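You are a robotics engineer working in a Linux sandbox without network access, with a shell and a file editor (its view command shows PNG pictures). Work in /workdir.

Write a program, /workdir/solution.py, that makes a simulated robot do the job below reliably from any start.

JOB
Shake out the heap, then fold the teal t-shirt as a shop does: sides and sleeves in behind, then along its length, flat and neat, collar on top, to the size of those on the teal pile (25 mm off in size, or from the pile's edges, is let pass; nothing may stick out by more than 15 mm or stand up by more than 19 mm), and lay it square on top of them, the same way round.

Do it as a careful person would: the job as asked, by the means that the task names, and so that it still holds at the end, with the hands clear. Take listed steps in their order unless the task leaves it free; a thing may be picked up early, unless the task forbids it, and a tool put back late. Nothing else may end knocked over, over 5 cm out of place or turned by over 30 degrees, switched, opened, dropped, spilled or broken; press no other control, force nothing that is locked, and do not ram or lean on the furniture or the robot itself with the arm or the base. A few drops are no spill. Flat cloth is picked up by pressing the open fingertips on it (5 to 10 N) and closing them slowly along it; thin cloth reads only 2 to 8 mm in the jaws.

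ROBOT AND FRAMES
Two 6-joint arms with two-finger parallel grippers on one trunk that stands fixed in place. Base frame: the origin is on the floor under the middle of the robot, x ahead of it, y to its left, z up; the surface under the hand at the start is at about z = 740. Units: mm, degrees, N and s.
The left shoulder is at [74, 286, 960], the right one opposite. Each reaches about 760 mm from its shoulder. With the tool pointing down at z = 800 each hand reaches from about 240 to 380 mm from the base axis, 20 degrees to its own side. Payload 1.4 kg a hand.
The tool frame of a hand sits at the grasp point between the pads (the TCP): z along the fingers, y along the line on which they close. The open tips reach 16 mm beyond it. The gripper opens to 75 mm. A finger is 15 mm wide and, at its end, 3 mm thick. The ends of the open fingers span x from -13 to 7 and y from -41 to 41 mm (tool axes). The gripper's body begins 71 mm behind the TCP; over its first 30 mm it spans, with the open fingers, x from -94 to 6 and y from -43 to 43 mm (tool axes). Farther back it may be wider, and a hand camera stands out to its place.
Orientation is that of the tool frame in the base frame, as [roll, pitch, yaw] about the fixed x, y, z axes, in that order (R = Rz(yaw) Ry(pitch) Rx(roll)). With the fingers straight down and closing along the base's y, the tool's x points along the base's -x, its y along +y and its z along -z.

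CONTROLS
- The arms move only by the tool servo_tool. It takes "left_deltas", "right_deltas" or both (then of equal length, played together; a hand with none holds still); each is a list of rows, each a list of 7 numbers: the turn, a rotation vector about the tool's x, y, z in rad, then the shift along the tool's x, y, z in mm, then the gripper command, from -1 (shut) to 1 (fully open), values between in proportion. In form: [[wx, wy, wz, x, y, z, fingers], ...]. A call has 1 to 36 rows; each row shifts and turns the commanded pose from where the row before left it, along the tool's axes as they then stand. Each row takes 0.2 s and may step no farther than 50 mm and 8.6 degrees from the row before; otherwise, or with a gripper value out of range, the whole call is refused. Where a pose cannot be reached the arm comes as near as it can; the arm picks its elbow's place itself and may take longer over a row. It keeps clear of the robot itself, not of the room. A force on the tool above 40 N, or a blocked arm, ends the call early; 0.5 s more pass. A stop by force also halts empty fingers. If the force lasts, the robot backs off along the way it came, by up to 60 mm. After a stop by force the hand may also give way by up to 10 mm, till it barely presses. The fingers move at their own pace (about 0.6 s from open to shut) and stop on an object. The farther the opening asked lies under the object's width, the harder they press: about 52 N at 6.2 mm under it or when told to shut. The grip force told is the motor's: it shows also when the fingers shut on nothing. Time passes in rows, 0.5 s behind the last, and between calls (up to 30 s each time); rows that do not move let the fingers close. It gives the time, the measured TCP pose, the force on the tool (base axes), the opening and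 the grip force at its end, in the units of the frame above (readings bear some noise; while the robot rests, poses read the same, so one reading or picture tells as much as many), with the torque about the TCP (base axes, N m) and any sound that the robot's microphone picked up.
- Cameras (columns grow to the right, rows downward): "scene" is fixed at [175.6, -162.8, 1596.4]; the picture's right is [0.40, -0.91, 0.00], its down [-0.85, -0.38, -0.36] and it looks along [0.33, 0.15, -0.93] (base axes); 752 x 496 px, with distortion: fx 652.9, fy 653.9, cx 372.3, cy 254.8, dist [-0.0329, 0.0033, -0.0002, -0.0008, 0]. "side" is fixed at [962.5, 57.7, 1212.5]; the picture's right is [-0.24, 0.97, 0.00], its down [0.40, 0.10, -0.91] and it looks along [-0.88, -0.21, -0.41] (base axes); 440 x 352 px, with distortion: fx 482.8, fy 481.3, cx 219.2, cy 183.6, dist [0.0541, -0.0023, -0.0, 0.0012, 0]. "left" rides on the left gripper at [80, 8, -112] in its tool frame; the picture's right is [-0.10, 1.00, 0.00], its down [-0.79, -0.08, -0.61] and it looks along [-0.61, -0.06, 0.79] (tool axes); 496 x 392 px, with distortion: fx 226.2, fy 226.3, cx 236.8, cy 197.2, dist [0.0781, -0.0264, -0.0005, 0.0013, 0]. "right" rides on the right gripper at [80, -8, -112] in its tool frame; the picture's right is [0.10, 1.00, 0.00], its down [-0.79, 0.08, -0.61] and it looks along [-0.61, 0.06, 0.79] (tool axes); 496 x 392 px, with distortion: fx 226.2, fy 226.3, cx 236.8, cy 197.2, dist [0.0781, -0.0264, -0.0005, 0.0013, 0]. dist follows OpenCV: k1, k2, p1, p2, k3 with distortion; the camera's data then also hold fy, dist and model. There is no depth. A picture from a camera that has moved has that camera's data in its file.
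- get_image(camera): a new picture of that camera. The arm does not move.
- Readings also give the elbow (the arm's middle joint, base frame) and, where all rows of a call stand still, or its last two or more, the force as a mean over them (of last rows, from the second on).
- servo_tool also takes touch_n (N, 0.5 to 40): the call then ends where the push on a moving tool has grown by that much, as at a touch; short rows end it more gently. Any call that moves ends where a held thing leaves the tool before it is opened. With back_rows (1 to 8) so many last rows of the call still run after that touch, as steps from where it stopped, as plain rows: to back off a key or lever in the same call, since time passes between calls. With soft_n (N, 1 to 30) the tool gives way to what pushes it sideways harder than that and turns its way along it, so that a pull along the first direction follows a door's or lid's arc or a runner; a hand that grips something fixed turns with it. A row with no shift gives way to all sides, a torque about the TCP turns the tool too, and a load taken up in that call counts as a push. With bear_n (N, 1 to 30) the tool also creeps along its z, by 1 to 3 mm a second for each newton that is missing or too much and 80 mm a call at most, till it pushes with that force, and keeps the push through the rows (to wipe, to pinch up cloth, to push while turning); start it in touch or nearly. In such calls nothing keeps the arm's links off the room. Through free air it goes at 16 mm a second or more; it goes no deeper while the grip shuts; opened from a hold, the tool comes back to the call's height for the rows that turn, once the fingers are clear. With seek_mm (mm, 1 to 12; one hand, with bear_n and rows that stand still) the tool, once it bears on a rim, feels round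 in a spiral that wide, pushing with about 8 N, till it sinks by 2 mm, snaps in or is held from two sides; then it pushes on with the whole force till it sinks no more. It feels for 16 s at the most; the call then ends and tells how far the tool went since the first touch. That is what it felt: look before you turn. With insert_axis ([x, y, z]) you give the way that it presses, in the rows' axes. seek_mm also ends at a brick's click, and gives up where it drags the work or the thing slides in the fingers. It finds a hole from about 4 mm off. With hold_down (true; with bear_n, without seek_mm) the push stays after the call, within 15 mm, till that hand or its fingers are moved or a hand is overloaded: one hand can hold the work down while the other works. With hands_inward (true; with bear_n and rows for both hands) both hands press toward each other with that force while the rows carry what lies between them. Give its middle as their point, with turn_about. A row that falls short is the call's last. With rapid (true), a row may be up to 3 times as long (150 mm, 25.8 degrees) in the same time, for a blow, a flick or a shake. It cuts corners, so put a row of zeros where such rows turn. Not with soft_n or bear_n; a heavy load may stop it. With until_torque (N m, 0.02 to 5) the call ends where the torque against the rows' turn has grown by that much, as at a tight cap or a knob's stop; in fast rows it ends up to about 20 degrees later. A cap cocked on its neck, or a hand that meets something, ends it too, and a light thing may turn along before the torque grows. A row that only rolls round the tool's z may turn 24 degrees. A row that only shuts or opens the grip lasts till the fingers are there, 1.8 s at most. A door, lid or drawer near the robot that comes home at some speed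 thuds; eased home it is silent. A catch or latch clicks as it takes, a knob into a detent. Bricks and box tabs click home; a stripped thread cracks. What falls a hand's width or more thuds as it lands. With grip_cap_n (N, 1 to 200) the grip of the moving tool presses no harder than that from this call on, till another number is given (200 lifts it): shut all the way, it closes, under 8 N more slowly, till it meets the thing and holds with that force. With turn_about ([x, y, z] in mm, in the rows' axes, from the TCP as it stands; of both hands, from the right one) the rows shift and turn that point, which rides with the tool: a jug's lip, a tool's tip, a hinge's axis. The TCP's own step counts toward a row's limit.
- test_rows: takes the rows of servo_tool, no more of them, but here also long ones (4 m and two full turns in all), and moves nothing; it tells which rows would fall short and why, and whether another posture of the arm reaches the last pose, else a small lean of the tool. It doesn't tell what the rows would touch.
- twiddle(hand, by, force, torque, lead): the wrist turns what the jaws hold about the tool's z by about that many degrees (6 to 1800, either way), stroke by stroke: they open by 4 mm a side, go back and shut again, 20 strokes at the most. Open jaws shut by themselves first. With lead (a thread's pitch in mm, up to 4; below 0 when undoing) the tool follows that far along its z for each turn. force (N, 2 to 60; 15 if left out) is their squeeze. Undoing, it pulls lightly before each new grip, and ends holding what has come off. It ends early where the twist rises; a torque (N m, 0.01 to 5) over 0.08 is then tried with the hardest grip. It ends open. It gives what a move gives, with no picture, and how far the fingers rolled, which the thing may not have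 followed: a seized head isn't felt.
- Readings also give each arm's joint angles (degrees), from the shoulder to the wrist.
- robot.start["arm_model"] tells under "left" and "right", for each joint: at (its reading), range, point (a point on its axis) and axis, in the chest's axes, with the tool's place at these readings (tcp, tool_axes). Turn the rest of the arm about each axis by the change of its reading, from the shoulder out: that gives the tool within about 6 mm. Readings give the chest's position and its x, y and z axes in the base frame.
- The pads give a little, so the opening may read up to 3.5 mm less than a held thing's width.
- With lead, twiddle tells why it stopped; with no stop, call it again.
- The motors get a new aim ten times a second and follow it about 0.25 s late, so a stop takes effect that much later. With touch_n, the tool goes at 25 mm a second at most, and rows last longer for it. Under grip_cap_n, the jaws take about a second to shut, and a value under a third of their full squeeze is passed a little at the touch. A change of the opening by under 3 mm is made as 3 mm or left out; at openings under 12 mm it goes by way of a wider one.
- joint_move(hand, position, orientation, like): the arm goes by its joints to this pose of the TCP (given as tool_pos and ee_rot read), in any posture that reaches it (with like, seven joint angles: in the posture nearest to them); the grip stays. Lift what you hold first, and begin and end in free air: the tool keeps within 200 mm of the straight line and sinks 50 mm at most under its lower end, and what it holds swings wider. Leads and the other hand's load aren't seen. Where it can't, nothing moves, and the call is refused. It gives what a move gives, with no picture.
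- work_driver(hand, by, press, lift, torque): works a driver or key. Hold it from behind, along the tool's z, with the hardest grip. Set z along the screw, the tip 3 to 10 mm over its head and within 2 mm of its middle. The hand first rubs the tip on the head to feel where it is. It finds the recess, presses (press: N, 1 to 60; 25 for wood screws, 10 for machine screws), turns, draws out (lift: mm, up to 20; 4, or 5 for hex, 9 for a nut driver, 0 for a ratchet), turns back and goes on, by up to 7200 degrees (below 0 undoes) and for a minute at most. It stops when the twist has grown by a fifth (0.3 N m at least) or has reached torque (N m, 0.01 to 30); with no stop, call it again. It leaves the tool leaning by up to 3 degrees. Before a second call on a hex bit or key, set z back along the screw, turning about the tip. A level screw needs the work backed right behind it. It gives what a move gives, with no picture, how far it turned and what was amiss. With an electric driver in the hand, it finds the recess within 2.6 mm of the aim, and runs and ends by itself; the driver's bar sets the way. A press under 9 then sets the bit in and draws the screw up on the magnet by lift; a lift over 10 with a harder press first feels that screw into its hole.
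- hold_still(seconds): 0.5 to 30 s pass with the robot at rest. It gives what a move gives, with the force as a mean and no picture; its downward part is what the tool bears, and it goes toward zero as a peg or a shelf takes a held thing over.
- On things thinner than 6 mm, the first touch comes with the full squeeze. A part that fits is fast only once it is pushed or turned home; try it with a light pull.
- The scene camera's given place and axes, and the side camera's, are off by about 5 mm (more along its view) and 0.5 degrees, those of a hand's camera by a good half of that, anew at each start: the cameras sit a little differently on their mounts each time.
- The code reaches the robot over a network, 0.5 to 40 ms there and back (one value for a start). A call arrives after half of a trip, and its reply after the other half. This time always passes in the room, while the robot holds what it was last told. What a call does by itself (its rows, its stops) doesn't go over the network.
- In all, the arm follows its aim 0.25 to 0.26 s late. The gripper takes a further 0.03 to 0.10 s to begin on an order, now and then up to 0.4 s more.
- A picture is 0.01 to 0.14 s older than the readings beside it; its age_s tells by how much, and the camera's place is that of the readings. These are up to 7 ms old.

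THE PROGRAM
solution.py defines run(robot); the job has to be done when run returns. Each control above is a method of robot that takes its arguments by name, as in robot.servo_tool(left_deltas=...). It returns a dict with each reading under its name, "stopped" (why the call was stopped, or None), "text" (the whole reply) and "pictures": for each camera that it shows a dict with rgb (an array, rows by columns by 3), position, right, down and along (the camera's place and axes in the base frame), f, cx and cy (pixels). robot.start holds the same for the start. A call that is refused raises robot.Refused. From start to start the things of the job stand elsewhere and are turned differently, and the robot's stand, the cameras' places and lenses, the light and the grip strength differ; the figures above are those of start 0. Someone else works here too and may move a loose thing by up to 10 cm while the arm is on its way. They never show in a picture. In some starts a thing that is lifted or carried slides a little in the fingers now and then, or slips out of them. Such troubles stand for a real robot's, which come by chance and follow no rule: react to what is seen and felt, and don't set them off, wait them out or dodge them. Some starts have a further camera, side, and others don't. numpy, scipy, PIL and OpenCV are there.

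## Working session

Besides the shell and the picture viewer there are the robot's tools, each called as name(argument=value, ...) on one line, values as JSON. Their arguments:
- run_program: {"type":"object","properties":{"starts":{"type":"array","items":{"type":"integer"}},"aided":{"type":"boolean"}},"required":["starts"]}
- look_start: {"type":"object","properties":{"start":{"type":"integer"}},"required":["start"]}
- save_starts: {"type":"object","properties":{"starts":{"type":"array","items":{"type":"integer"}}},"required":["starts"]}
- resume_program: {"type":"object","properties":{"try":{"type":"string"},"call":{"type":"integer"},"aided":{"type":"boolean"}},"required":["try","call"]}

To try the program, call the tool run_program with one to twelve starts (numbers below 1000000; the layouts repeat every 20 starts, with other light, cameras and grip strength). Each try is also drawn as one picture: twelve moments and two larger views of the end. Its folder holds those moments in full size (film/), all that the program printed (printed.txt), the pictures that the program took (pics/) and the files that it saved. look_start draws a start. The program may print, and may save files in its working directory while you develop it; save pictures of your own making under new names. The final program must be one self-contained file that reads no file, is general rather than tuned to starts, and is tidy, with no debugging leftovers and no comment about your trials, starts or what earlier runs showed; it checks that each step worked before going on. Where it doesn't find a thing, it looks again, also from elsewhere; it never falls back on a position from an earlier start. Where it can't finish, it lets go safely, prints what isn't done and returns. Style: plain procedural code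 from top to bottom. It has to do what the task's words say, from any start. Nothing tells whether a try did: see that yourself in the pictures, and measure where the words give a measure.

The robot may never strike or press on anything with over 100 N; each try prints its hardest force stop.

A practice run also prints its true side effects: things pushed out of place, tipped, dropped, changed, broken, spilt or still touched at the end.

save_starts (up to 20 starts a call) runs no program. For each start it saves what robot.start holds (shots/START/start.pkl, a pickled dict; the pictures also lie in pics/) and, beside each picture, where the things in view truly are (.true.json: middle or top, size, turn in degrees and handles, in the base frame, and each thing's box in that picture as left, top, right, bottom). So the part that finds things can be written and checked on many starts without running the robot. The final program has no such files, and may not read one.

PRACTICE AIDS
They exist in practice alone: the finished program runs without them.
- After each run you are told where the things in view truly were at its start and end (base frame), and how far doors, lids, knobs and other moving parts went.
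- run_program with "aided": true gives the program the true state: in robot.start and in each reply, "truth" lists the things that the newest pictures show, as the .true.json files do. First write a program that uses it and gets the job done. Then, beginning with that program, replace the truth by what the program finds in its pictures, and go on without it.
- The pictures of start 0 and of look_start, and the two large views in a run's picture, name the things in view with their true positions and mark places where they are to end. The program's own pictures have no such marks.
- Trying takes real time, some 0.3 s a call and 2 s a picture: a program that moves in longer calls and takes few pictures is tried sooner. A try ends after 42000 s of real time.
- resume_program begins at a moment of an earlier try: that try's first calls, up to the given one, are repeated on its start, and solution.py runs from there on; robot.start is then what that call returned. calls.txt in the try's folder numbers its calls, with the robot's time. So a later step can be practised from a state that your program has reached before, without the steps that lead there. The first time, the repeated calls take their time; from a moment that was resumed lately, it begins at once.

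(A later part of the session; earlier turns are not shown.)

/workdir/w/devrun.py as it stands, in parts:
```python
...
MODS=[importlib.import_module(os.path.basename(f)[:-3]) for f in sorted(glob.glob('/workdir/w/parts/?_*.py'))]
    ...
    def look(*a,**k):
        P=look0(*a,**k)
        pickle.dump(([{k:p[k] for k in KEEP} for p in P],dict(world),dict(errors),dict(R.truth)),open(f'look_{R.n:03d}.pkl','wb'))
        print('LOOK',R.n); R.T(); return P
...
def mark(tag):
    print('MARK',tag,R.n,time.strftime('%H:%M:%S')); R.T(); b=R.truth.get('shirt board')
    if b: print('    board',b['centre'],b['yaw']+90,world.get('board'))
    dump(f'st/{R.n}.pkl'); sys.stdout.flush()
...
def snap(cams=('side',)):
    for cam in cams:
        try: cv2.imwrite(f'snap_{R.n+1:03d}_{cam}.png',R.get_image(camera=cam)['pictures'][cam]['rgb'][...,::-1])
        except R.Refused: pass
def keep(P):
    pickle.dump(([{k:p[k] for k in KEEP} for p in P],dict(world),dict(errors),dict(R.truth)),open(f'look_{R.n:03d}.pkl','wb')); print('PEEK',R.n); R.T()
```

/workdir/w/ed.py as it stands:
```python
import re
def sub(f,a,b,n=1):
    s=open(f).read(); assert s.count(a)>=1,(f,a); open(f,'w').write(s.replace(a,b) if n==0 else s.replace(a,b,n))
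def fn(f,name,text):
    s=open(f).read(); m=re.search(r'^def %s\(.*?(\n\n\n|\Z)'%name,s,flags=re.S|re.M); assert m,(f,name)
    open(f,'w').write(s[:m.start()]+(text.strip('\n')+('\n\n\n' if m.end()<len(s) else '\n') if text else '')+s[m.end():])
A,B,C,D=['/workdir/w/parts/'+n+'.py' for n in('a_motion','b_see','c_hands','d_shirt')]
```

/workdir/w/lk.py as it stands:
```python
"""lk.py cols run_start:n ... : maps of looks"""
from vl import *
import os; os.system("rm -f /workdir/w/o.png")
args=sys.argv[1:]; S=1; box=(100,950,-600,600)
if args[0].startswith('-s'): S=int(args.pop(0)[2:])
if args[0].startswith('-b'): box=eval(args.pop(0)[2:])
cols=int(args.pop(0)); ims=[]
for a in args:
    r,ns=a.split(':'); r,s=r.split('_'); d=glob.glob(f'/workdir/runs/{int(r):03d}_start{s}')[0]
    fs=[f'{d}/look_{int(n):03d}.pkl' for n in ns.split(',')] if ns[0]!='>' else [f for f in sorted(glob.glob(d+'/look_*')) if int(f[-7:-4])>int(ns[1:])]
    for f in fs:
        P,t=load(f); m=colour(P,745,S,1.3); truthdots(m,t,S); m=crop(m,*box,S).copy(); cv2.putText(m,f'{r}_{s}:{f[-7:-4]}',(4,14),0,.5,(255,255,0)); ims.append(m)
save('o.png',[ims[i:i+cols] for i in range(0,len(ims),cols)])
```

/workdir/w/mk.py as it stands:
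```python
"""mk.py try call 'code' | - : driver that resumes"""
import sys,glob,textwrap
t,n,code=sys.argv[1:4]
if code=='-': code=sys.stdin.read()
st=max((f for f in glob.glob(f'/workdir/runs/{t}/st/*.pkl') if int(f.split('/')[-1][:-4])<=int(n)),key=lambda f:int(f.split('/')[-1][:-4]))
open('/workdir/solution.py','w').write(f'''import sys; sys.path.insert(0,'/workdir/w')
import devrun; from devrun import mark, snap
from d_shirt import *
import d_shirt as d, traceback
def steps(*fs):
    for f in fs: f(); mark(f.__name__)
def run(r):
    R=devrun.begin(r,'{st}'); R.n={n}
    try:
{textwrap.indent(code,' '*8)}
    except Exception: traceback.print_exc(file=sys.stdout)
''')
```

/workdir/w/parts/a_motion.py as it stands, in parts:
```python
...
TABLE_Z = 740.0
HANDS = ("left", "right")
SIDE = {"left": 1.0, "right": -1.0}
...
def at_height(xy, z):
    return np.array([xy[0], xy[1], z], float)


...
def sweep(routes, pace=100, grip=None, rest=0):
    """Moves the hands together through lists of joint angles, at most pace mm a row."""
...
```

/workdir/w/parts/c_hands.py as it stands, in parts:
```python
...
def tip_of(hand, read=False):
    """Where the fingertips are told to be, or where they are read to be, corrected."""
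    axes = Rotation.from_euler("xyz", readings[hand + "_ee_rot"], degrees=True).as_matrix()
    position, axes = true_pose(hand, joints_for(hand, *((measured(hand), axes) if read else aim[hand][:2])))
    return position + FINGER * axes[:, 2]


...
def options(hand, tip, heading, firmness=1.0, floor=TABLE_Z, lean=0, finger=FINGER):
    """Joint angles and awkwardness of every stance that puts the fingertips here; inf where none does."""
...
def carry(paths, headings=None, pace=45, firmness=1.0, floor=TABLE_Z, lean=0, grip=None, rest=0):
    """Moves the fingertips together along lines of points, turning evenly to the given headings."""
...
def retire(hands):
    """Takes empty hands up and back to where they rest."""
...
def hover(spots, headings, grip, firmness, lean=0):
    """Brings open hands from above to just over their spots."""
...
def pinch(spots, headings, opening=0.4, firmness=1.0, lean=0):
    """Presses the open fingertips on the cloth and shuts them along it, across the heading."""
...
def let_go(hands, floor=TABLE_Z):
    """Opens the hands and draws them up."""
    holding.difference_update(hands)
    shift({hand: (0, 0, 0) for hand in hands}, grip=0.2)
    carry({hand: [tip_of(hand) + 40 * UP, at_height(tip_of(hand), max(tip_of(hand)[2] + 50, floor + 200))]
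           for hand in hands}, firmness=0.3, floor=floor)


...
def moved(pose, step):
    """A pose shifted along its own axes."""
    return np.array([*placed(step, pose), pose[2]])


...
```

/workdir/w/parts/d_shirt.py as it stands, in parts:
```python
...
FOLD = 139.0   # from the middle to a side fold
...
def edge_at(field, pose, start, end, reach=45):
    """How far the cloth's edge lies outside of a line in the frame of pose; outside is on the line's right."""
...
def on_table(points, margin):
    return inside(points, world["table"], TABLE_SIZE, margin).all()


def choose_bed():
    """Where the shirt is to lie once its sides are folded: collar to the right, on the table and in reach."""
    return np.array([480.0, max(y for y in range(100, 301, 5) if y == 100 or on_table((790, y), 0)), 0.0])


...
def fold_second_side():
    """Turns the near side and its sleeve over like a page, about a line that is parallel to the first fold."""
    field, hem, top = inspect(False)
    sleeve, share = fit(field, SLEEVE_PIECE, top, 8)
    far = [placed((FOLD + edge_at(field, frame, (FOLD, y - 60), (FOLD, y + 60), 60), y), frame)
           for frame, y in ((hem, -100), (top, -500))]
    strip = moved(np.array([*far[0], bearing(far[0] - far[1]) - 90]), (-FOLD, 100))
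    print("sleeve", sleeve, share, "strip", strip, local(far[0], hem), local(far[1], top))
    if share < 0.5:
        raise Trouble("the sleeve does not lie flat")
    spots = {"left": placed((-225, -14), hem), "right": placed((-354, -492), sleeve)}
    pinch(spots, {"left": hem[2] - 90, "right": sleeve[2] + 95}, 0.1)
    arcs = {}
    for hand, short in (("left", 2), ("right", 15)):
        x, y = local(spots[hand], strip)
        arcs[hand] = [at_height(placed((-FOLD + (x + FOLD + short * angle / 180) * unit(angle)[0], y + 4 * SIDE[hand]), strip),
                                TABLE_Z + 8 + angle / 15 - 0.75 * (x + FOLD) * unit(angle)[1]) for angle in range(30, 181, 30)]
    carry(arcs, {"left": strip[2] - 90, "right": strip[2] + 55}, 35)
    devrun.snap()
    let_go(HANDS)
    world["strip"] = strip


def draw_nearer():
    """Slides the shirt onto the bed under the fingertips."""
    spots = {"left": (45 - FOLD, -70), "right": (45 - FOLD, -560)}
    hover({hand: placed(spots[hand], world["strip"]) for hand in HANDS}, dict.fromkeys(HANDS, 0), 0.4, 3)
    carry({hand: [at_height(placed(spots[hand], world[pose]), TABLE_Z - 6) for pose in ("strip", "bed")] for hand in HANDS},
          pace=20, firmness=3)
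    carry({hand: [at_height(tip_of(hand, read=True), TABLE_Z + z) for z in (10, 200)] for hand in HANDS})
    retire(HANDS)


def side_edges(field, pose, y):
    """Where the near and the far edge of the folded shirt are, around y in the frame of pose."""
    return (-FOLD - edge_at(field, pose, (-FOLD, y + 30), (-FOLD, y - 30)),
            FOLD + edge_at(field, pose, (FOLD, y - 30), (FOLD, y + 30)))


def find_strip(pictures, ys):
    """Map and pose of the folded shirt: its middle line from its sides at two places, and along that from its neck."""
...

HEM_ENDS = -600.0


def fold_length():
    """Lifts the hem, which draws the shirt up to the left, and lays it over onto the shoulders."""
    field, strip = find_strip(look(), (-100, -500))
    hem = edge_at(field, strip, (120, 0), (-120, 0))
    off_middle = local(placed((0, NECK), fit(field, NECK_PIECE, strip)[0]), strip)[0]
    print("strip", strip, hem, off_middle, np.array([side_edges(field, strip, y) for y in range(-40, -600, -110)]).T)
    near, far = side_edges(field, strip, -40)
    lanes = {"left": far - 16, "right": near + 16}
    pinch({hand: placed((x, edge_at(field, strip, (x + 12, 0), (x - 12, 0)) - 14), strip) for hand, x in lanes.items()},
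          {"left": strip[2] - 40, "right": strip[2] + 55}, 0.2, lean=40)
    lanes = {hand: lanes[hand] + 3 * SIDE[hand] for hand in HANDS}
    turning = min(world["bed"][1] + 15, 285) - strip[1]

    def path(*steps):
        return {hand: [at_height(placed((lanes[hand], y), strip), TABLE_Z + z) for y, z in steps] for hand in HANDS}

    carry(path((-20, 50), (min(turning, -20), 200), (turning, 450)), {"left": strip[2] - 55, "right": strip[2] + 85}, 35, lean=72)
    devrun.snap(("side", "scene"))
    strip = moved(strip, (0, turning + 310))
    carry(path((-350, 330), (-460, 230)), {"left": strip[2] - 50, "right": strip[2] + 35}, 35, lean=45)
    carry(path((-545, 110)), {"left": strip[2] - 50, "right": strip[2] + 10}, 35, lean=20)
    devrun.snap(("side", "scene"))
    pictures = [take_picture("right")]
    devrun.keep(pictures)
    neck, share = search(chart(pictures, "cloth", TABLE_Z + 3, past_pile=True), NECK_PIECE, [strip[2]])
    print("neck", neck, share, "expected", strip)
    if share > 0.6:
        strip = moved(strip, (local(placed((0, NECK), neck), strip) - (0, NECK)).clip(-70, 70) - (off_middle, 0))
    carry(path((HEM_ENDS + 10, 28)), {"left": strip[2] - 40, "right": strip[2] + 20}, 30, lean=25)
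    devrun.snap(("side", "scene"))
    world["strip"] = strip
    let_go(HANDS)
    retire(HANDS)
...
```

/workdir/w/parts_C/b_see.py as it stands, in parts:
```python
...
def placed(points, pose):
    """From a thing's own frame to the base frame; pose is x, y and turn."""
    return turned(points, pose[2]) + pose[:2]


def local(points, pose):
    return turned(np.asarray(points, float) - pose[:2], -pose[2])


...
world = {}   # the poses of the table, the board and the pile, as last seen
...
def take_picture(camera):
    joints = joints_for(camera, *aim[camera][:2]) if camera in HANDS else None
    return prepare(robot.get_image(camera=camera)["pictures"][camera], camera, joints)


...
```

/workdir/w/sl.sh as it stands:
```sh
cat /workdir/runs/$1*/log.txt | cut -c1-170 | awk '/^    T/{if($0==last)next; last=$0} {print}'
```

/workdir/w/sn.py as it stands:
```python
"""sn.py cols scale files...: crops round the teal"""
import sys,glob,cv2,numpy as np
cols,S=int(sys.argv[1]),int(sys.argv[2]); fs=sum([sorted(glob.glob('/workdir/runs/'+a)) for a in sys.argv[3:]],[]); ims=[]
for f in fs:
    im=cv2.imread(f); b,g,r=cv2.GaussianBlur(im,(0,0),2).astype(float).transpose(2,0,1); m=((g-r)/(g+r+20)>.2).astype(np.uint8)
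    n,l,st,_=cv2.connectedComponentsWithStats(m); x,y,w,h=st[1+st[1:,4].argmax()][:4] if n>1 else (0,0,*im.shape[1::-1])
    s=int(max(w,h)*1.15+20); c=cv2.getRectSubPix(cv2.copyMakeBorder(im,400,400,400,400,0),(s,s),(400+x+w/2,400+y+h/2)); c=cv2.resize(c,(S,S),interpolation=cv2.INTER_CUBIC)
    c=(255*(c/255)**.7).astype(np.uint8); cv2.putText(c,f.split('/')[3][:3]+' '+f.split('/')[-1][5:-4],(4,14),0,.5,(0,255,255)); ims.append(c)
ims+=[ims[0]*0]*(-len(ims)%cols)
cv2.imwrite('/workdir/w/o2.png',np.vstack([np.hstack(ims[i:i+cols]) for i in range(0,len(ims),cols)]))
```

View /workdir/w/o3.png

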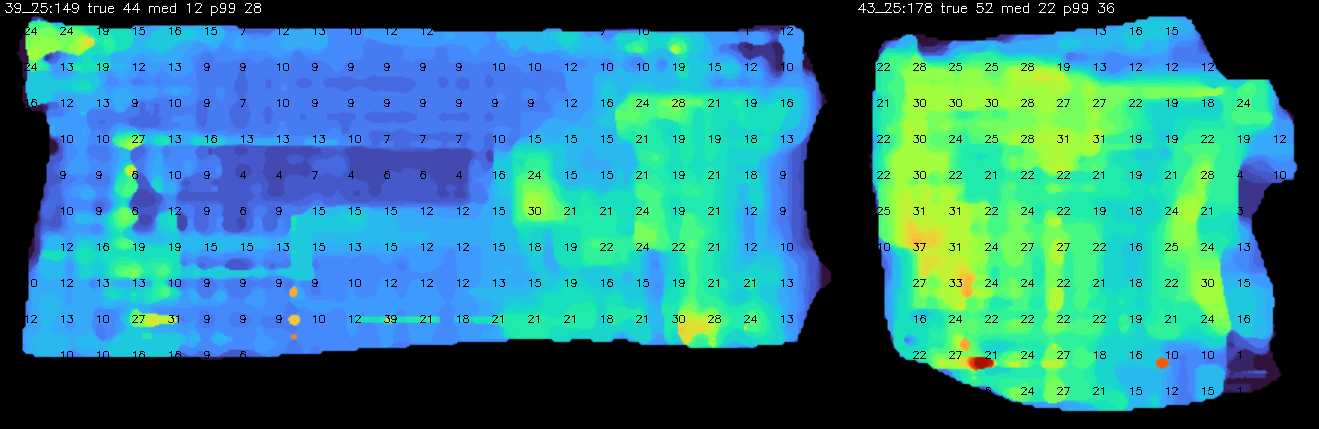

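```bash
cd /workdir && grep -h '"""' w/parts_B/d_shirt.py | tail -12; echo; grep -h '"""' w/parts_C/d_shirt.py | tail -12; cp -r w/parts w/parts_T; cat >> w/devrun.py <<'E'
def scan(c,hand='left',base=740,xs=(-110,0,110),ys=(-70,70)):
    ch=MODS[2]; P=[]
    for i,y in enumerate(ys):
        for x in xs[::1-2*(i%2)]:
            j,cost=ch.options(hand,np.array([c[0]+x+30,c[1]+y,base+150.]),0,3,lean=-20)
            sweep({hand:[j[np.unravel_index(cost.argmin(),cost.shape)]]},grip=-1,rest=1); P.append(take_picture(hand))
    ch.retire([hand]); keep(P)
E
cat > /tmp/e.py <<'E'
import sys; sys.path.insert(0,'/workdir/w')
from ed import *
sub(D,'(("left", 2), ("right", 15))','(("left", 0), ("right", 8))')
sub(D,'TABLE_Z + 8 + angle / 15 - 0.75 * (x + FOLD)','TABLE_Z + 5 + angle / 12 - 0.88 * (x + FOLD)')
sub(D,'[480.0, max(y for y in range(100, 301, 5) if y == 100 or on_table((790, y), 0)), 0.0]','[445.0, max(y for y in range(100, 291, 5) if y == 100 or on_table((790, y), 0)), 0.0]')
fn(D,'draw_nearer','''
def slide(spots, start, goal, headings):
    """Slides the shirt from one pose to another under the fingertips; spots and headings are in its own frame."""
    def stances(pose):
        return {hand: pose[2] + headings[hand] for hand in HANDS}

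    hover({hand: placed(spots[hand], start) for hand in HANDS}, stances(start), 0.4, 3)
    carry({hand: [at_height(placed(spots[hand], start), TABLE_Z - 6)] for hand in HANDS}, pace=15, firmness=3)
    landed = {hand: local(tip_of(hand, read=True)[:2], start) for hand in HANDS}
    carry({hand: [at_height(placed(landed[hand], pose), TABLE_Z - 6) for pose in np.linspace(start, goal, 7)[1:]]
           for hand in HANDS}, stances(goal), 25, 3)
    carry({hand: [tip_of(hand) + at_height(placed(landed[hand], goal) - tip_of(hand, read=True)[:2], 0)]
           for hand in HANDS}, pace=20, firmness=3)
    carry({hand: [at_height(tip_of(hand, read=True), TABLE_Z + z) for z in (0, 40, 200)] for hand in HANDS})
    retire(HANDS)


def draw_nearer():
    slide({"left": (45 - FOLD, -70), "right": (45 - FOLD, -560)}, world["strip"], world["bed"], dict.fromkeys(HANDS, 0))
''')
sub(D,'HEM_ENDS = -600.0','HEM_ENDS = -570.0')
fn(D,'fold_length','''
def fold_length():
    """Lifts the hem, which draws the shirt a little to the left, and lays it over onto the sleeves."""
    field, strip = find_strip(look(), (-100, -500))
    hem = edge_at(field, strip, (120, 0), (-120, 0))
    print("strip", strip, hem, np.array([side_edges(field, strip, y) for y in range(-40, -600, -110)]).T)
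    near, far = side_edges(field, strip, -40)
    lanes = {"left": far - 13, "right": near + 13}
    pinch({hand: placed((x, edge_at(field, strip, (x + 12, 0), (x - 12, 0)) - 13), strip) for hand, x in lanes.items()},
          {"left": strip[2] - 40, "right": strip[2] + 60}, -0.2, lean=40)
    lanes = {hand: lanes[hand] - 3 * SIDE[hand] for hand in HANDS}

    def path(*steps):
        return {hand: [at_height(placed((lanes[hand], y), strip), TABLE_Z + z) for y, z in steps] for hand in HANDS}

    carry(path((-20, 50), (-13, 215)), {"left": strip[2] - 50, "right": strip[2] + 80}, 35, lean=60)
    devrun.snap(("side", "scene"))
    strip = moved(strip, (0, 120))
    carry(path((-300, 255), (-430, 215), (-500, 135)), {"left": strip[2] - 50, "right": strip[2] + 60}, 35, lean=45)
    carry(path((HEM_ENDS + 30, 35)), {"left": strip[2] - 45, "right": strip[2] + 60}, 30, lean=45)
    devrun.snap(("side", "scene"))
    world["strip"] = strip
    let_go(HANDS)
    retire(HANDS)
''')
E
python3 /tmp/e.py; python3 w/mk.py 037_start25 113 - <<'E'
world['bed']=choose_bed(); steps(fold_second_side,draw_nearer,fold_length); d.look(); snap(('side','scene')); devrun.scan((450,-100),'right')
E
```

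```text
    """Takes the shirt by its outermost tip, with the left hand if that reaches it."""
    """The right hand trails the shirt to the left, where the left hand takes the same tip."""
    """Shakes the shirt from the left hand, and takes the trailing corner with the right; gives their distance."""
    """Regrips till the hands hold a sleeve and the opposite corner of the hem, and lays the other shoulder open."""
    """Lifts the shirt by a shoulder and a corner of the hem, swings it out and draws it flat onto the bed."""
    """From a heap to a flat shirt."""
    """Lifts the fold line between the hands till the side beyond it hangs free, and lays the shirt over that."""
    """Lifts the near fold line till that side hangs free, and draws the shirt over it onto the bed."""
    """How far the cloth's edge lies outside of a line in the frame of pose; outside is on the line's right."""
    """Lifts the far fold line till that side hangs free, and lays it back with the side under it."""
    """Lifts the strip by its middle, turns it collar forward and lays it down doubled."""
    """Takes the folded shirt by its fold and lays it on the pile."""

    """The heading at which the jaws shut along a direction."""
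    """Takes the shirt by its outermost tip, with the right hand if that reaches it."""
    """The left hand trails the shirt to the right, where the right hand takes the same tip."""
    """Shakes the shirt from the right hand, and takes the trailing corner with the left; gives their distance."""
    """Shakes the shirt between the hands and draws it away over the table, so that what hangs down lies flat."""
    """Regrips till the hands hold a sleeve and the hem's corner on the same side, with the front away from them."""
    """Swings the shirt out, draws it face down onto the bed, and lays the side that is held back over it."""
    """Turns the far side and its sleeve over like a page, about a line that is parallel to the near fold."""
    """Where the near and the far edge of the folded shirt are, around y in the frame of pose."""
    """Lifts the hem, which draws the shirt up to the left, and lays it over onto the shoulders."""
    """Slides the board up to the folded shirt, where both hands can lay that on the pile."""
    """Takes the folded shirt by its open end, turns it, and lays it over onto the pile."""
```

resume_program(try="037_start25", call=113, aided=true)

```text
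start 25: the program ran to its end; ended at 233 s after 65 calls; force stops 0; side effects: shirt board was pushed out of place; picture: runs/046_start25/film.png
truly, at the start (base frame, mm): teal t-shirt middle [487.0, -131.0, 784.0], its own corners (two of the hem, then the upper outer ends) [[493.0, -37.0, 744.0], [504.0, -144.0, 742.0], [375.0, -33.0, 752.0], [557.0, -72.0, 741.0]], the middle of its top edge [440.0, -235.0, 745.0], 12% lying open
truly, at the end (base frame, mm): teal t-shirt middle [447.0, -102.0, 752.0], its own corners (two of the hem, then the upper outer ends) [[382.0, -157.0, 792.0], [509.0, -129.0, 775.0], [380.0, -198.0, 745.0], [511.0, -158.0, 761.0]], the middle of its top edge [457.0, -319.0, 742.0], 32% lying open; smoked cupboard door middle [-28.0, 478.0, 1228.0], turned to 0.0 degrees (shut 0.0, open 110.0)
truly, parts that move: smoked cupboard door turns from 0 (shut) to 110 (open) degrees: 0 at the start, 0 to 0 on the way, 0 at the end
```

```bash
cd /workdir && sh w/sl.sh 046 | grep -v 'w0.0' && python3 w/lk.py -s2 -b250,700,-460,330 3 '46_25:>125' 2>/dev/null; python3 w/sn.py 6 300 '046*/snap*side*' '046*/snap*scene*'
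```

```text
LOOK 120
    T [[449, 255, 742], [733, 248, 742], [595, -285, 747], [335, -274, 741]] neck [671, -404, 742] open 0.74 top 783.0
inspect [665.5 239.   -3.4] 0.9152542372881356 [641.  245.5   2.6] 1.0
print 0.0
sleeve [629.3 253.3   3.7] 0.8181818181818182 strip [670.1 232.8  -1. ] [ 148. -100.] [ 137. -500.]
#121 2r 167.3s 8R  |l 446,231,838 e5,0,9 F2,0,1 w41.6 |r 316,-262,828 e6,-2,6 F1,-0,2 w40.9
#122 2r 168.3s 2  |l 444,229,785 e4,-1,8 F-2,-0,1 w41.6 |r 313,-262,775 e3,-2,5 F0,1,1 w40.9
#123 10r 169.4s 3  |l 447,230,762 e9,-2,17 F-2,-0,6 w41.6 |r 317,-263,755 e9,-4,18 F-4,1,16 w40.7
#124 12r 170.5s 1  |l 458,228,764 e20,-3,19 F-1,-0,7 w2.3 |r 332,-260,756 e25,-1,18 F-1,-0,13 w2.1
#125 51r 175.6s 22  |l 626,229,792 e4,-2,11 F1,0,-0 w2.3 |r 721,-280,771 e0,-2,8 F-7,-0,2 w1.5
    T [[604, 227, 764], [729, 252, 747], [593, -284, 745], [727, -263, 756]] neck [666, -406, 742] open 0.5 top 794.0
#127 13r 177.2s 1  |l 622,230,782 e1,-1,2 F-1,0,-0 w44.6 |r 720,-280,767 e-1,-2,5 F2,-0,-1 w45.2
#128 10r 178.8s 5  |l 616,222,958 e1,-3,-6 F-2,1,-1 w44.6 |r 722,-277,931 e1,2,-9 F-1,1,-2 w45.2
MARK fold_second_side 128 02:09:37
    T [[608, 232, 762], [729, 252, 747], [593, -284, 745], [729, -254, 761]] neck [666, -406, 742] open 0.5 top 783.0
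    board [373.0, -598.0, 744.0] -1.0 [ 369.4 -599.4   -0.8]
#129 2r 181.2s 9R  |l 576,150,842 e5,-8,11 F-2,1,1 w52.6 |r 566,-325,832 e4,2,14 F-0,0,1 w52.2
#130 1r 182.1s 2  |l 575,151,788 e5,-8,9 F3,-1,0 w52.6 |r 564,-325,780 e3,1,13 F-2,1,1 w52.2
#131 6r 183.1s 2  |l 577,153,771 e6,-5,16 F-3,1,5 w52.6 |r 565,-326,759 e4,1,16 F-3,0,4 w52.2
#132 31r 186.1s 12  |l 383,173,769 e28,-8,16 F4,-1,6 w52.6 |r 389,-296,758 e37,-2,12 F4,-1,6 w52.2
#133 10r 187.0s 2  |l 355,178,769 e30,-12,16 F4,-1,7 w52.6 |r 350,-293,758 e36,0,12 F4,-0,6 w52.2
#134 10r 188.8s 6  |l 360,176,955 e2,-1,-3 F1,-1,-2 w52.6 |r 348,-293,948 e-5,0,-3 F-3,0,-1 w52.2
#135 1r 189.9s 3R  |l 336,253,1113 e2,-9,2 F-2,-1,-3 w52.6 |r 336,-301,1113 e-1,-1,2 F-2,0,-2 w52.2
MARK draw_nearer 135 02:10:39
    T [[399, 269, 750], [521, 284, 748], [383, -252, 745], [517, -222, 761]] neck [454, -375, 742] open 0.5 top 784.0
    board [373.0, -598.0, 744.0] -1.0 [ 369.4 -599.4   -0.8]
LOOK 142
strip [458.7 277.4  -0.1] -1.0 [[-132.  -136.  -136.  -133.  -131.5 -133. ]
 [ 133.   134.   133.   132.   131.   132. ]]
#143 3r 201.1s 10R  |l 569,275,845 e0,-2,9 F0,0,0 w30.0 |r 346,259,823 e4,3,10 F0,0,2 w30.0
#144 4r 202.0s 2  |l 574,276,796 e5,-1,12 F-1,0,3 w30.0 |r 344,258,770 e3,2,9 F-0,0,2 w30.0
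#145 11r 203.2s 3  |l 582,274,774 e17,-3,28 F-1,-0,5 w30.0 |r 352,273,758 e13,19,39 F-1,-3,6 w30.0
#146 10r 204.1s 1  |l 582,274,774 e17,-4,27 F-2,-0,5 w1.5 |r 355,273,758 e16,19,39 F-2,-3,4 w2.1
#147 20r 206.3s 8  |l 554,268,975 e-2,-5,-7 F1,-0,-1 w1.3 |r 349,247,938 e1,-3,-17 F-2,-1,-2 w2.1
    T [[396, 293, 901], [537, 295, 908], [380, -198, 745], [511, -158, 761]] neck [457, -319, 742] open 0.47 top 944.0
#150 25r 209.6s 13R  |l 563,-108,910 e-0,0,7 F-5,4,-0 w1.3 |r 342,-110,883 e3,3,3 F0,0,1 w2.1
    T [[393, -68, 837], [526, -63, 854], [380, -198, 745], [510, -158, 761]] neck [457, -319, 742] open 0.31 top 883.0
#151 12r 211.0s 4  |l 563,-149,809 e2,1,6 F-5,5,1 w1.3 |r 342,-149,786 e4,4,6 F0,0,3 w2.1
    T [[378, -116, 798], [514, -132, 776], [380, -198, 745], [511, -158, 761]] neck [457, -319, 742] open 0.32 top 803.0
#154 9r 212.0s 1  |l 563,-150,810 e2,-1,7 F-1,2,0 w44.6 |r 342,-150,786 e3,2,5 F-0,1,2 w44.8
#155 14r 213.4s 4  |l 561,-150,968 e1,-1,-2 F5,-4,1 w44.6 |r 338,-151,946 e-3,-0,-1 F-1,-0,-2 w44.8
#156 6r 215.5s 8R  |l 336,258,1112 e2,-3,1 F2,-0,3 w44.6 |r 337,-300,1111 e-0,-0,0 F-2,-0,-3 w44.8
MARK fold_length 156 02:12:48
    T [[382, -157, 792], [509, -129, 775], [380, -198, 745], [511, -158, 761]] neck [457, -319, 742] open 0.32 top 804.0
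    board [373.0, -598.0, 744.0] -1.0 [ 369.4 -599.4   -0.8]
LOOK 163
PEEK 178
```

View /workdir/w/o.png

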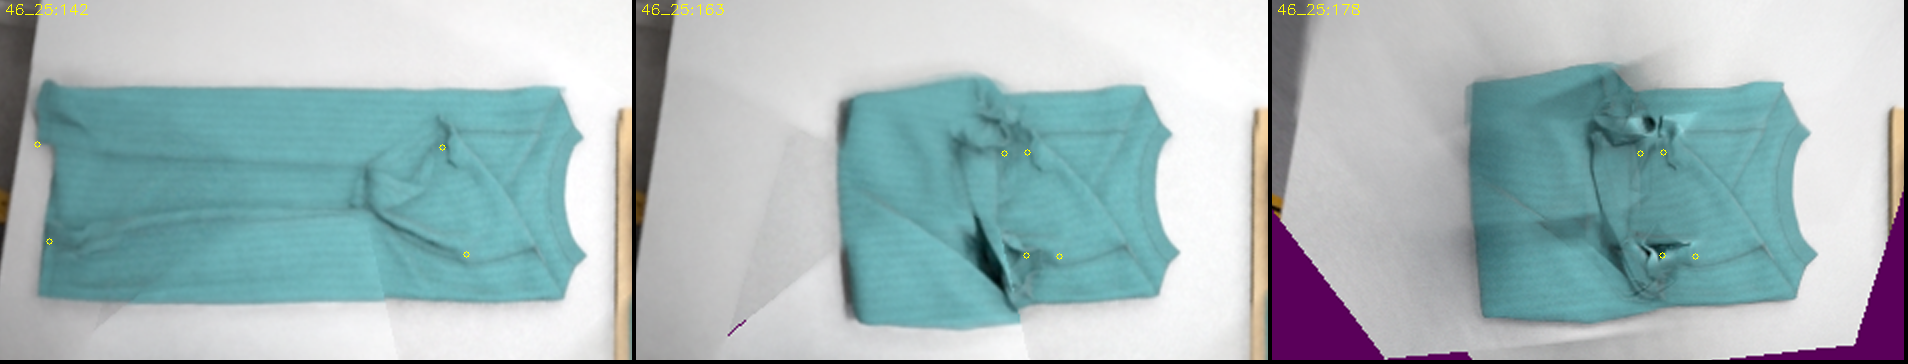

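View /workdir/w/o2.png

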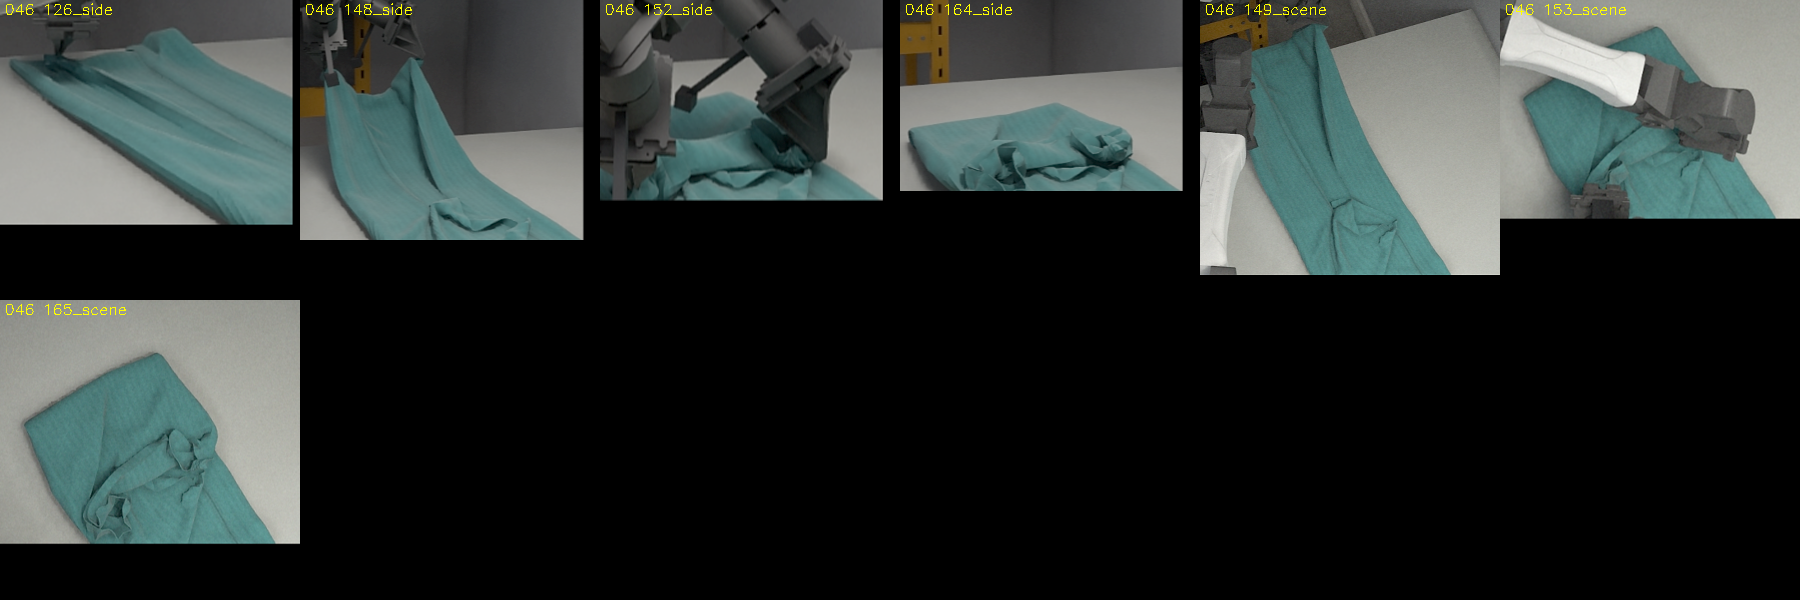

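```bash
cd /workdir && python3 w/mk.py 046_start25 128 - <<'E'
retire(HANDS); S=world['strip']; piv=(0,-200); spot=(-95,-595)
def pose(a):
    p=moved(S,piv); p[2]+=a; return moved(p,-np.array(piv))
hover({'right':placed(spot,S)},{'right':80},0.4,3)
carry({'right':[at_height(placed(spot,S),TABLE_Z-6)]},pace=15,firmness=3)
for a0,a1 in((0,-45),(-45,-92)):
    carry({'right':[at_height(placed(spot,pose(a)),TABLE_Z-6) for a in np.linspace(a0,a1,7)[1:]]},{'right':80+a1},30,3); snap(('side','scene')); mark(a1)
carry({'right':[at_height(tip_of('right',read=True),TABLE_Z+z) for z in (0,40,200)]}); retire(HANDS); d.look()
E
```

```text
(no output)
```

resume_program(try="046_start25", call=128, aided=true)

```text
start 25: the program ran to its end; ended at 203 s after 19 calls; force stops 0; side effects: shirt board was pushed out of place; picture: runs/047_start25/film.png
truly, at the start (base frame, mm): teal t-shirt middle [487.0, -131.0, 784.0], its own corners (two of the hem, then the upper outer ends) [[493.0, -37.0, 744.0], [504.0, -144.0, 742.0], [375.0, -33.0, 752.0], [557.0, -72.0, 741.0]], the middle of its top edge [440.0, -235.0, 745.0], 12% lying open
truly, at the end (base frame, mm): teal t-shirt middle [663.0, -108.0, 747.0], its own corners (two of the hem, then the upper outer ends) [[608.0, 231.0, 762.0], [729.0, 252.0, 747.0], [587.0, -278.0, 745.0], [714.0, -265.0, 761.0]], the middle of its top edge [650.0, -405.0, 742.0], 50% lying open; smoked cupboard door middle [-28.0, 478.0, 1228.0], turned to 0.0 degrees (shut 0.0, open 110.0); folded teal t-shirt middle [365.0, -594.0, 777.0], turned -89.0 degrees
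truly, parts that move: smoked cupboard door turns from 0 (shut) to 110 (open) degrees: 0 at the start, 0 to 0 on the way, 0 at the end
```

```bash
cd /workdir && sh w/sl.sh 047 | grep -v 'w0.0' && python3 w/lk.py -s2 -b150,1000,-460,330 3 '47_25:>125' 2>/dev/null; python3 w/sn.py 6 300 '047*/snap*scene*'
```

```text
#129 4r 181.3s 10R  |l 335,258,1112 e1,-3,1 F1,-1,2 w44.6 |r 342,-299,1116 e5,1,5 F1,-1,2 w45.2
#130 3r 183.1s 6R  |r 568,-373,824 e2,-7,5 F-0,-0,1 w52.2
#131 4r 184.0s 2  |r 569,-373,776 e3,-7,10 F0,-0,0 w52.2
#132 8r 185.0s 2  |r 570,-371,759 e5,-5,16 F2,-2,4 w52.2
#133 25r 188.0s 12  |r 355,-194,758 e41,-15,13 F4,-7,7 w51.5
MARK -45 135 02:18:47
    T [[608, 231, 762], [729, 252, 747], [587, -278, 745], [714, -265, 761]] neck [650, -405, 742] open 0.5 top 783.0
    board [373.0, -598.0, 744.0] -1.0 [ 369.4 -599.4   -0.8]
#136 4r 191.1s 12  |r 278,101,764 e-4,-41,18 F-3,-9,7 w51.7
MARK -92 138 02:18:52
    board [373.0, -598.0, 744.0] -1.0 [ 369.4 -599.4   -0.8]
#139 2r 192.9s 6  |r 272,98,940 e-1,-2,-10 F0,-1,-2 w52.2
#140 2r 194.8s 7R  |l 335,258,1112 e1,-3,0 F1,-0,2 w44.6 |r 341,-298,1113 e4,2,2 F2,0,2 w52.2
LOOK 147
```

View /workdir/w/o.png

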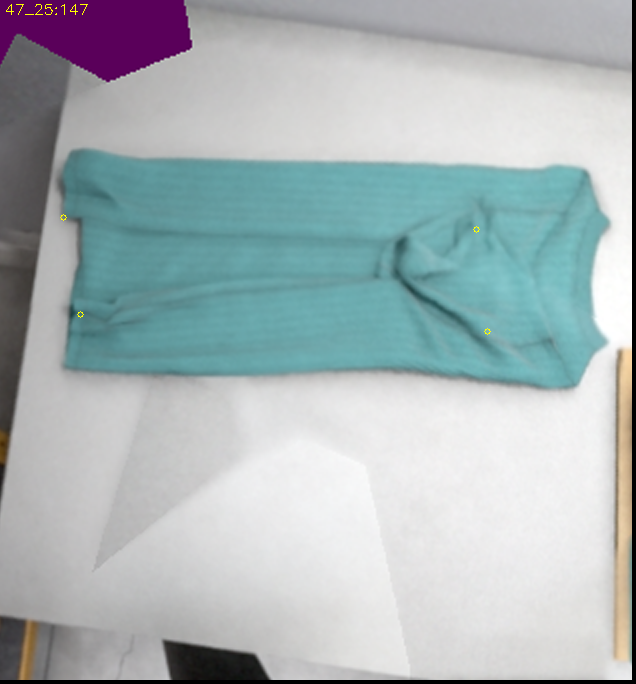

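View /workdir/runs/047_start25/film.png

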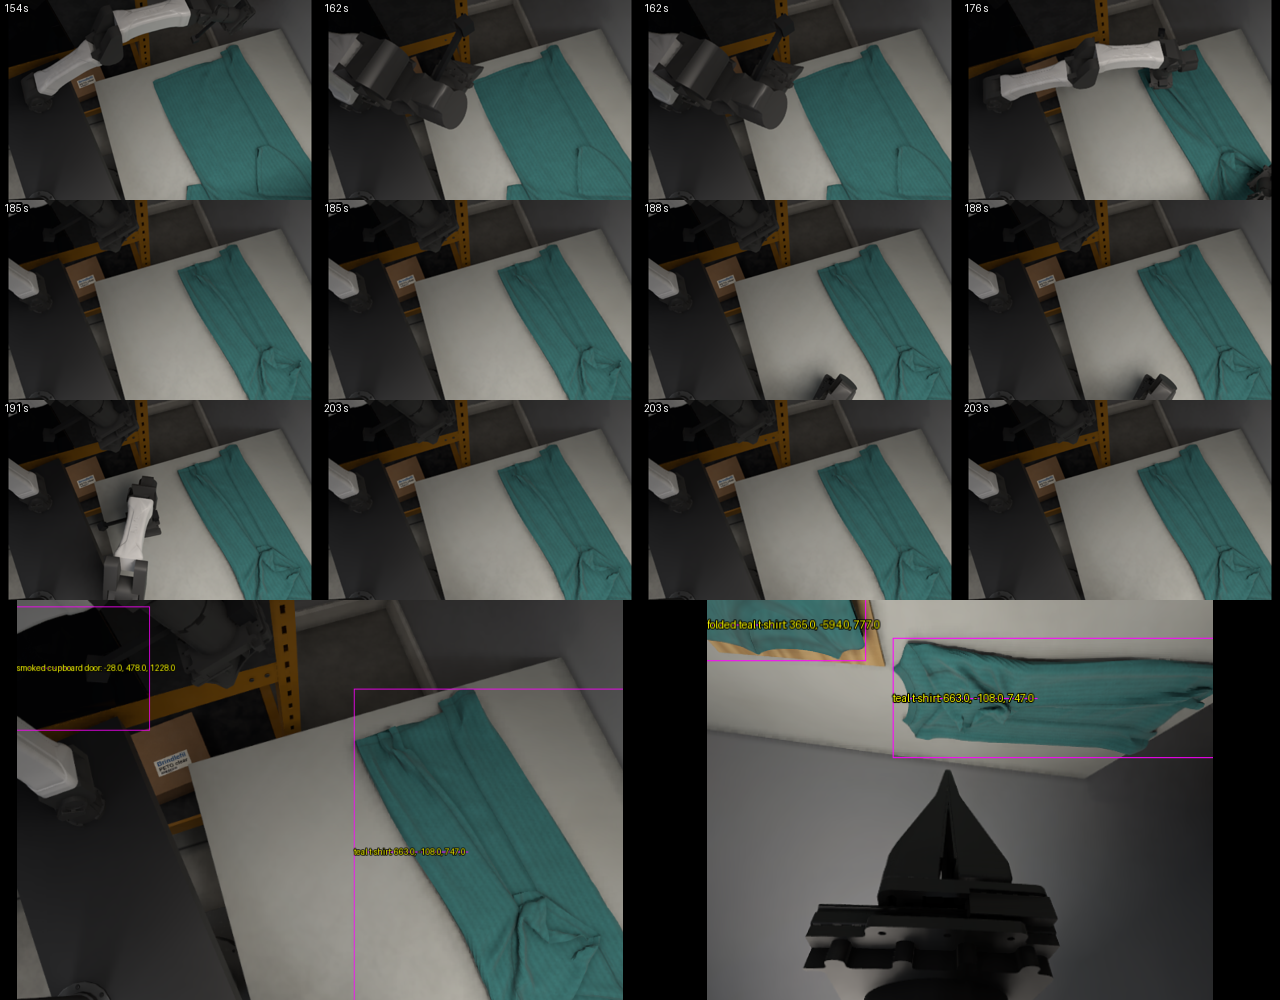

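```bash
cd /workdir && python3 w/mk.py 046_start25 128 - <<'E'
retire(HANDS); S=world['strip']; piv=(0,-200); spot=(-70,-580)
def pose(a):
    p=moved(S,piv); p[2]+=a; return moved(p,-np.array(piv))
hover({'right':placed(spot,S)},{'right':60},-0.2,3)
carry({'right':[at_height(placed(spot,S),TABLE_Z-8)]},pace=15,firmness=3)
for a0,a1 in((0,-15),(-15,-45),(-45,-92)):
    carry({'right':[at_height(placed(spot,pose(a)),TABLE_Z-8) for a in np.linspace(a0,a1,4)[1:]]},{'right':60+a1},30,3); snap(('right','scene')); mark(a1)
carry({'right':[at_height(tip_of('right',read=True),TABLE_Z+z) for z in (0,40,200)]}); retire(HANDS); d.look()
E
```

```text
(no output)
```

resume_program(try="046_start25", call=128, aided=true)

```text
start 25: the program ran to its end; ended at 205 s after 22 calls; force stops 0; side effects: shirt board was pushed out of place; picture: runs/048_start25/film.png
truly, at the start (base frame, mm): teal t-shirt middle [487.0, -131.0, 784.0], its own corners (two of the hem, then the upper outer ends) [[493.0, -37.0, 744.0], [504.0, -144.0, 742.0], [375.0, -33.0, 752.0], [557.0, -72.0, 741.0]], the middle of its top edge [440.0, -235.0, 745.0], 12% lying open
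truly, at the end (base frame, mm): teal t-shirt middle [513.0, 66.0, 749.0], its own corners (two of the hem, then the upper outer ends) [[769.0, 222.0, 762.0], [840.0, 134.0, 750.0], [358.0, 108.0, 749.0], [386.0, -24.0, 761.0]], the middle of its top edge [238.0, 45.0, 742.0], 45% lying open; smoked cupboard door middle [-28.0, 478.0, 1228.0], turned to 0.0 degrees (shut 0.0, open 110.0); folded teal t-shirt middle [365.0, -594.0, 777.0], turned -89.0 degrees
truly, parts that move: smoked cupboard door turns from 0 (shut) to 110 (open) degrees: 0 at the start, 0 to 0 on the way, 0 at the end
```

```bash
cd /workdir && sh w/sl.sh 048 | grep -v 'w0.0' && python3 w/lk.py -s2 -b150,1000,-460,330 3 '48_25:>125' 2>/dev/null; python3 w/sn.py 6 300 '048*/snap*scene*' '048*/snap*right*'
```

```text
#129 3r 181.3s 10R  |l 333,258,1112 e-1,-3,1 F-1,-0,-1 w44.6 |r 343,-298,1116 e6,2,4 F0,-1,-0 w45.2
#130 2r 183.1s 6R  |r 590,-359,822 e2,-7,5 F2,-1,1 w30.2
#131 3r 184.0s 2  |r 592,-358,777 e4,-6,11 F-0,0,0 w30.2
#132 13r 185.1s 2  |r 595,-355,759 e7,-4,19 F-3,0,4 w30.2
#133 30r 186.8s 6  |r 521,-323,759 e30,-6,18 F5,-2,3 w30.0
MARK -15 135 02:21:32
    T [[613, 230, 762], [736, 246, 749], [544, -256, 745], [681, -256, 761]] neck [585, -390, 742] open 0.5 top 777.0
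    board [373.0, -598.0, 744.0] -1.0 [ 369.4 -599.4   -0.8]
#136 33r 189.3s 9  |r 374,-184,758 e33,0,15 F3,-2,8 w30.0
MARK -45 138 02:22:08
    T [[679, 247, 762], [793, 218, 750], [427, -146, 751], [545, -212, 761]] neck [395, -273, 742] open 0.48 top 777.0
    board [373.0, -598.0, 744.0] -1.0 [ 369.4 -599.4   -0.8]
#139 42r 192.4s 12  |r 297,114,762 e5,-2,19 F-1,-5,6 w30.2
MARK -92 141 02:22:52
    T [[769, 222, 762], [840, 134, 749], [358, 107, 750], [386, -25, 761]] neck [241, 46, 742] open 0.45 top 785.0
    board [373.0, -598.0, 744.0] -1.0 [ 369.4 -599.4   -0.8]
#142 15r 194.2s 6  |r 300,111,943 e-1,-2,-7 F2,2,-0 w30.2
#143 2r 196.4s 7R  |l 333,258,1112 e-1,-3,1 F-0,-1,-0 w44.6 |r 339,-304,1114 e2,-4,3 F0,-1,-0 w30.2
LOOK 150
    T [[769, 222, 762], [840, 134, 750], [358, 108, 749], [386, -24, 761]] neck [238, 45, 742] open 0.45 top 785.0
```

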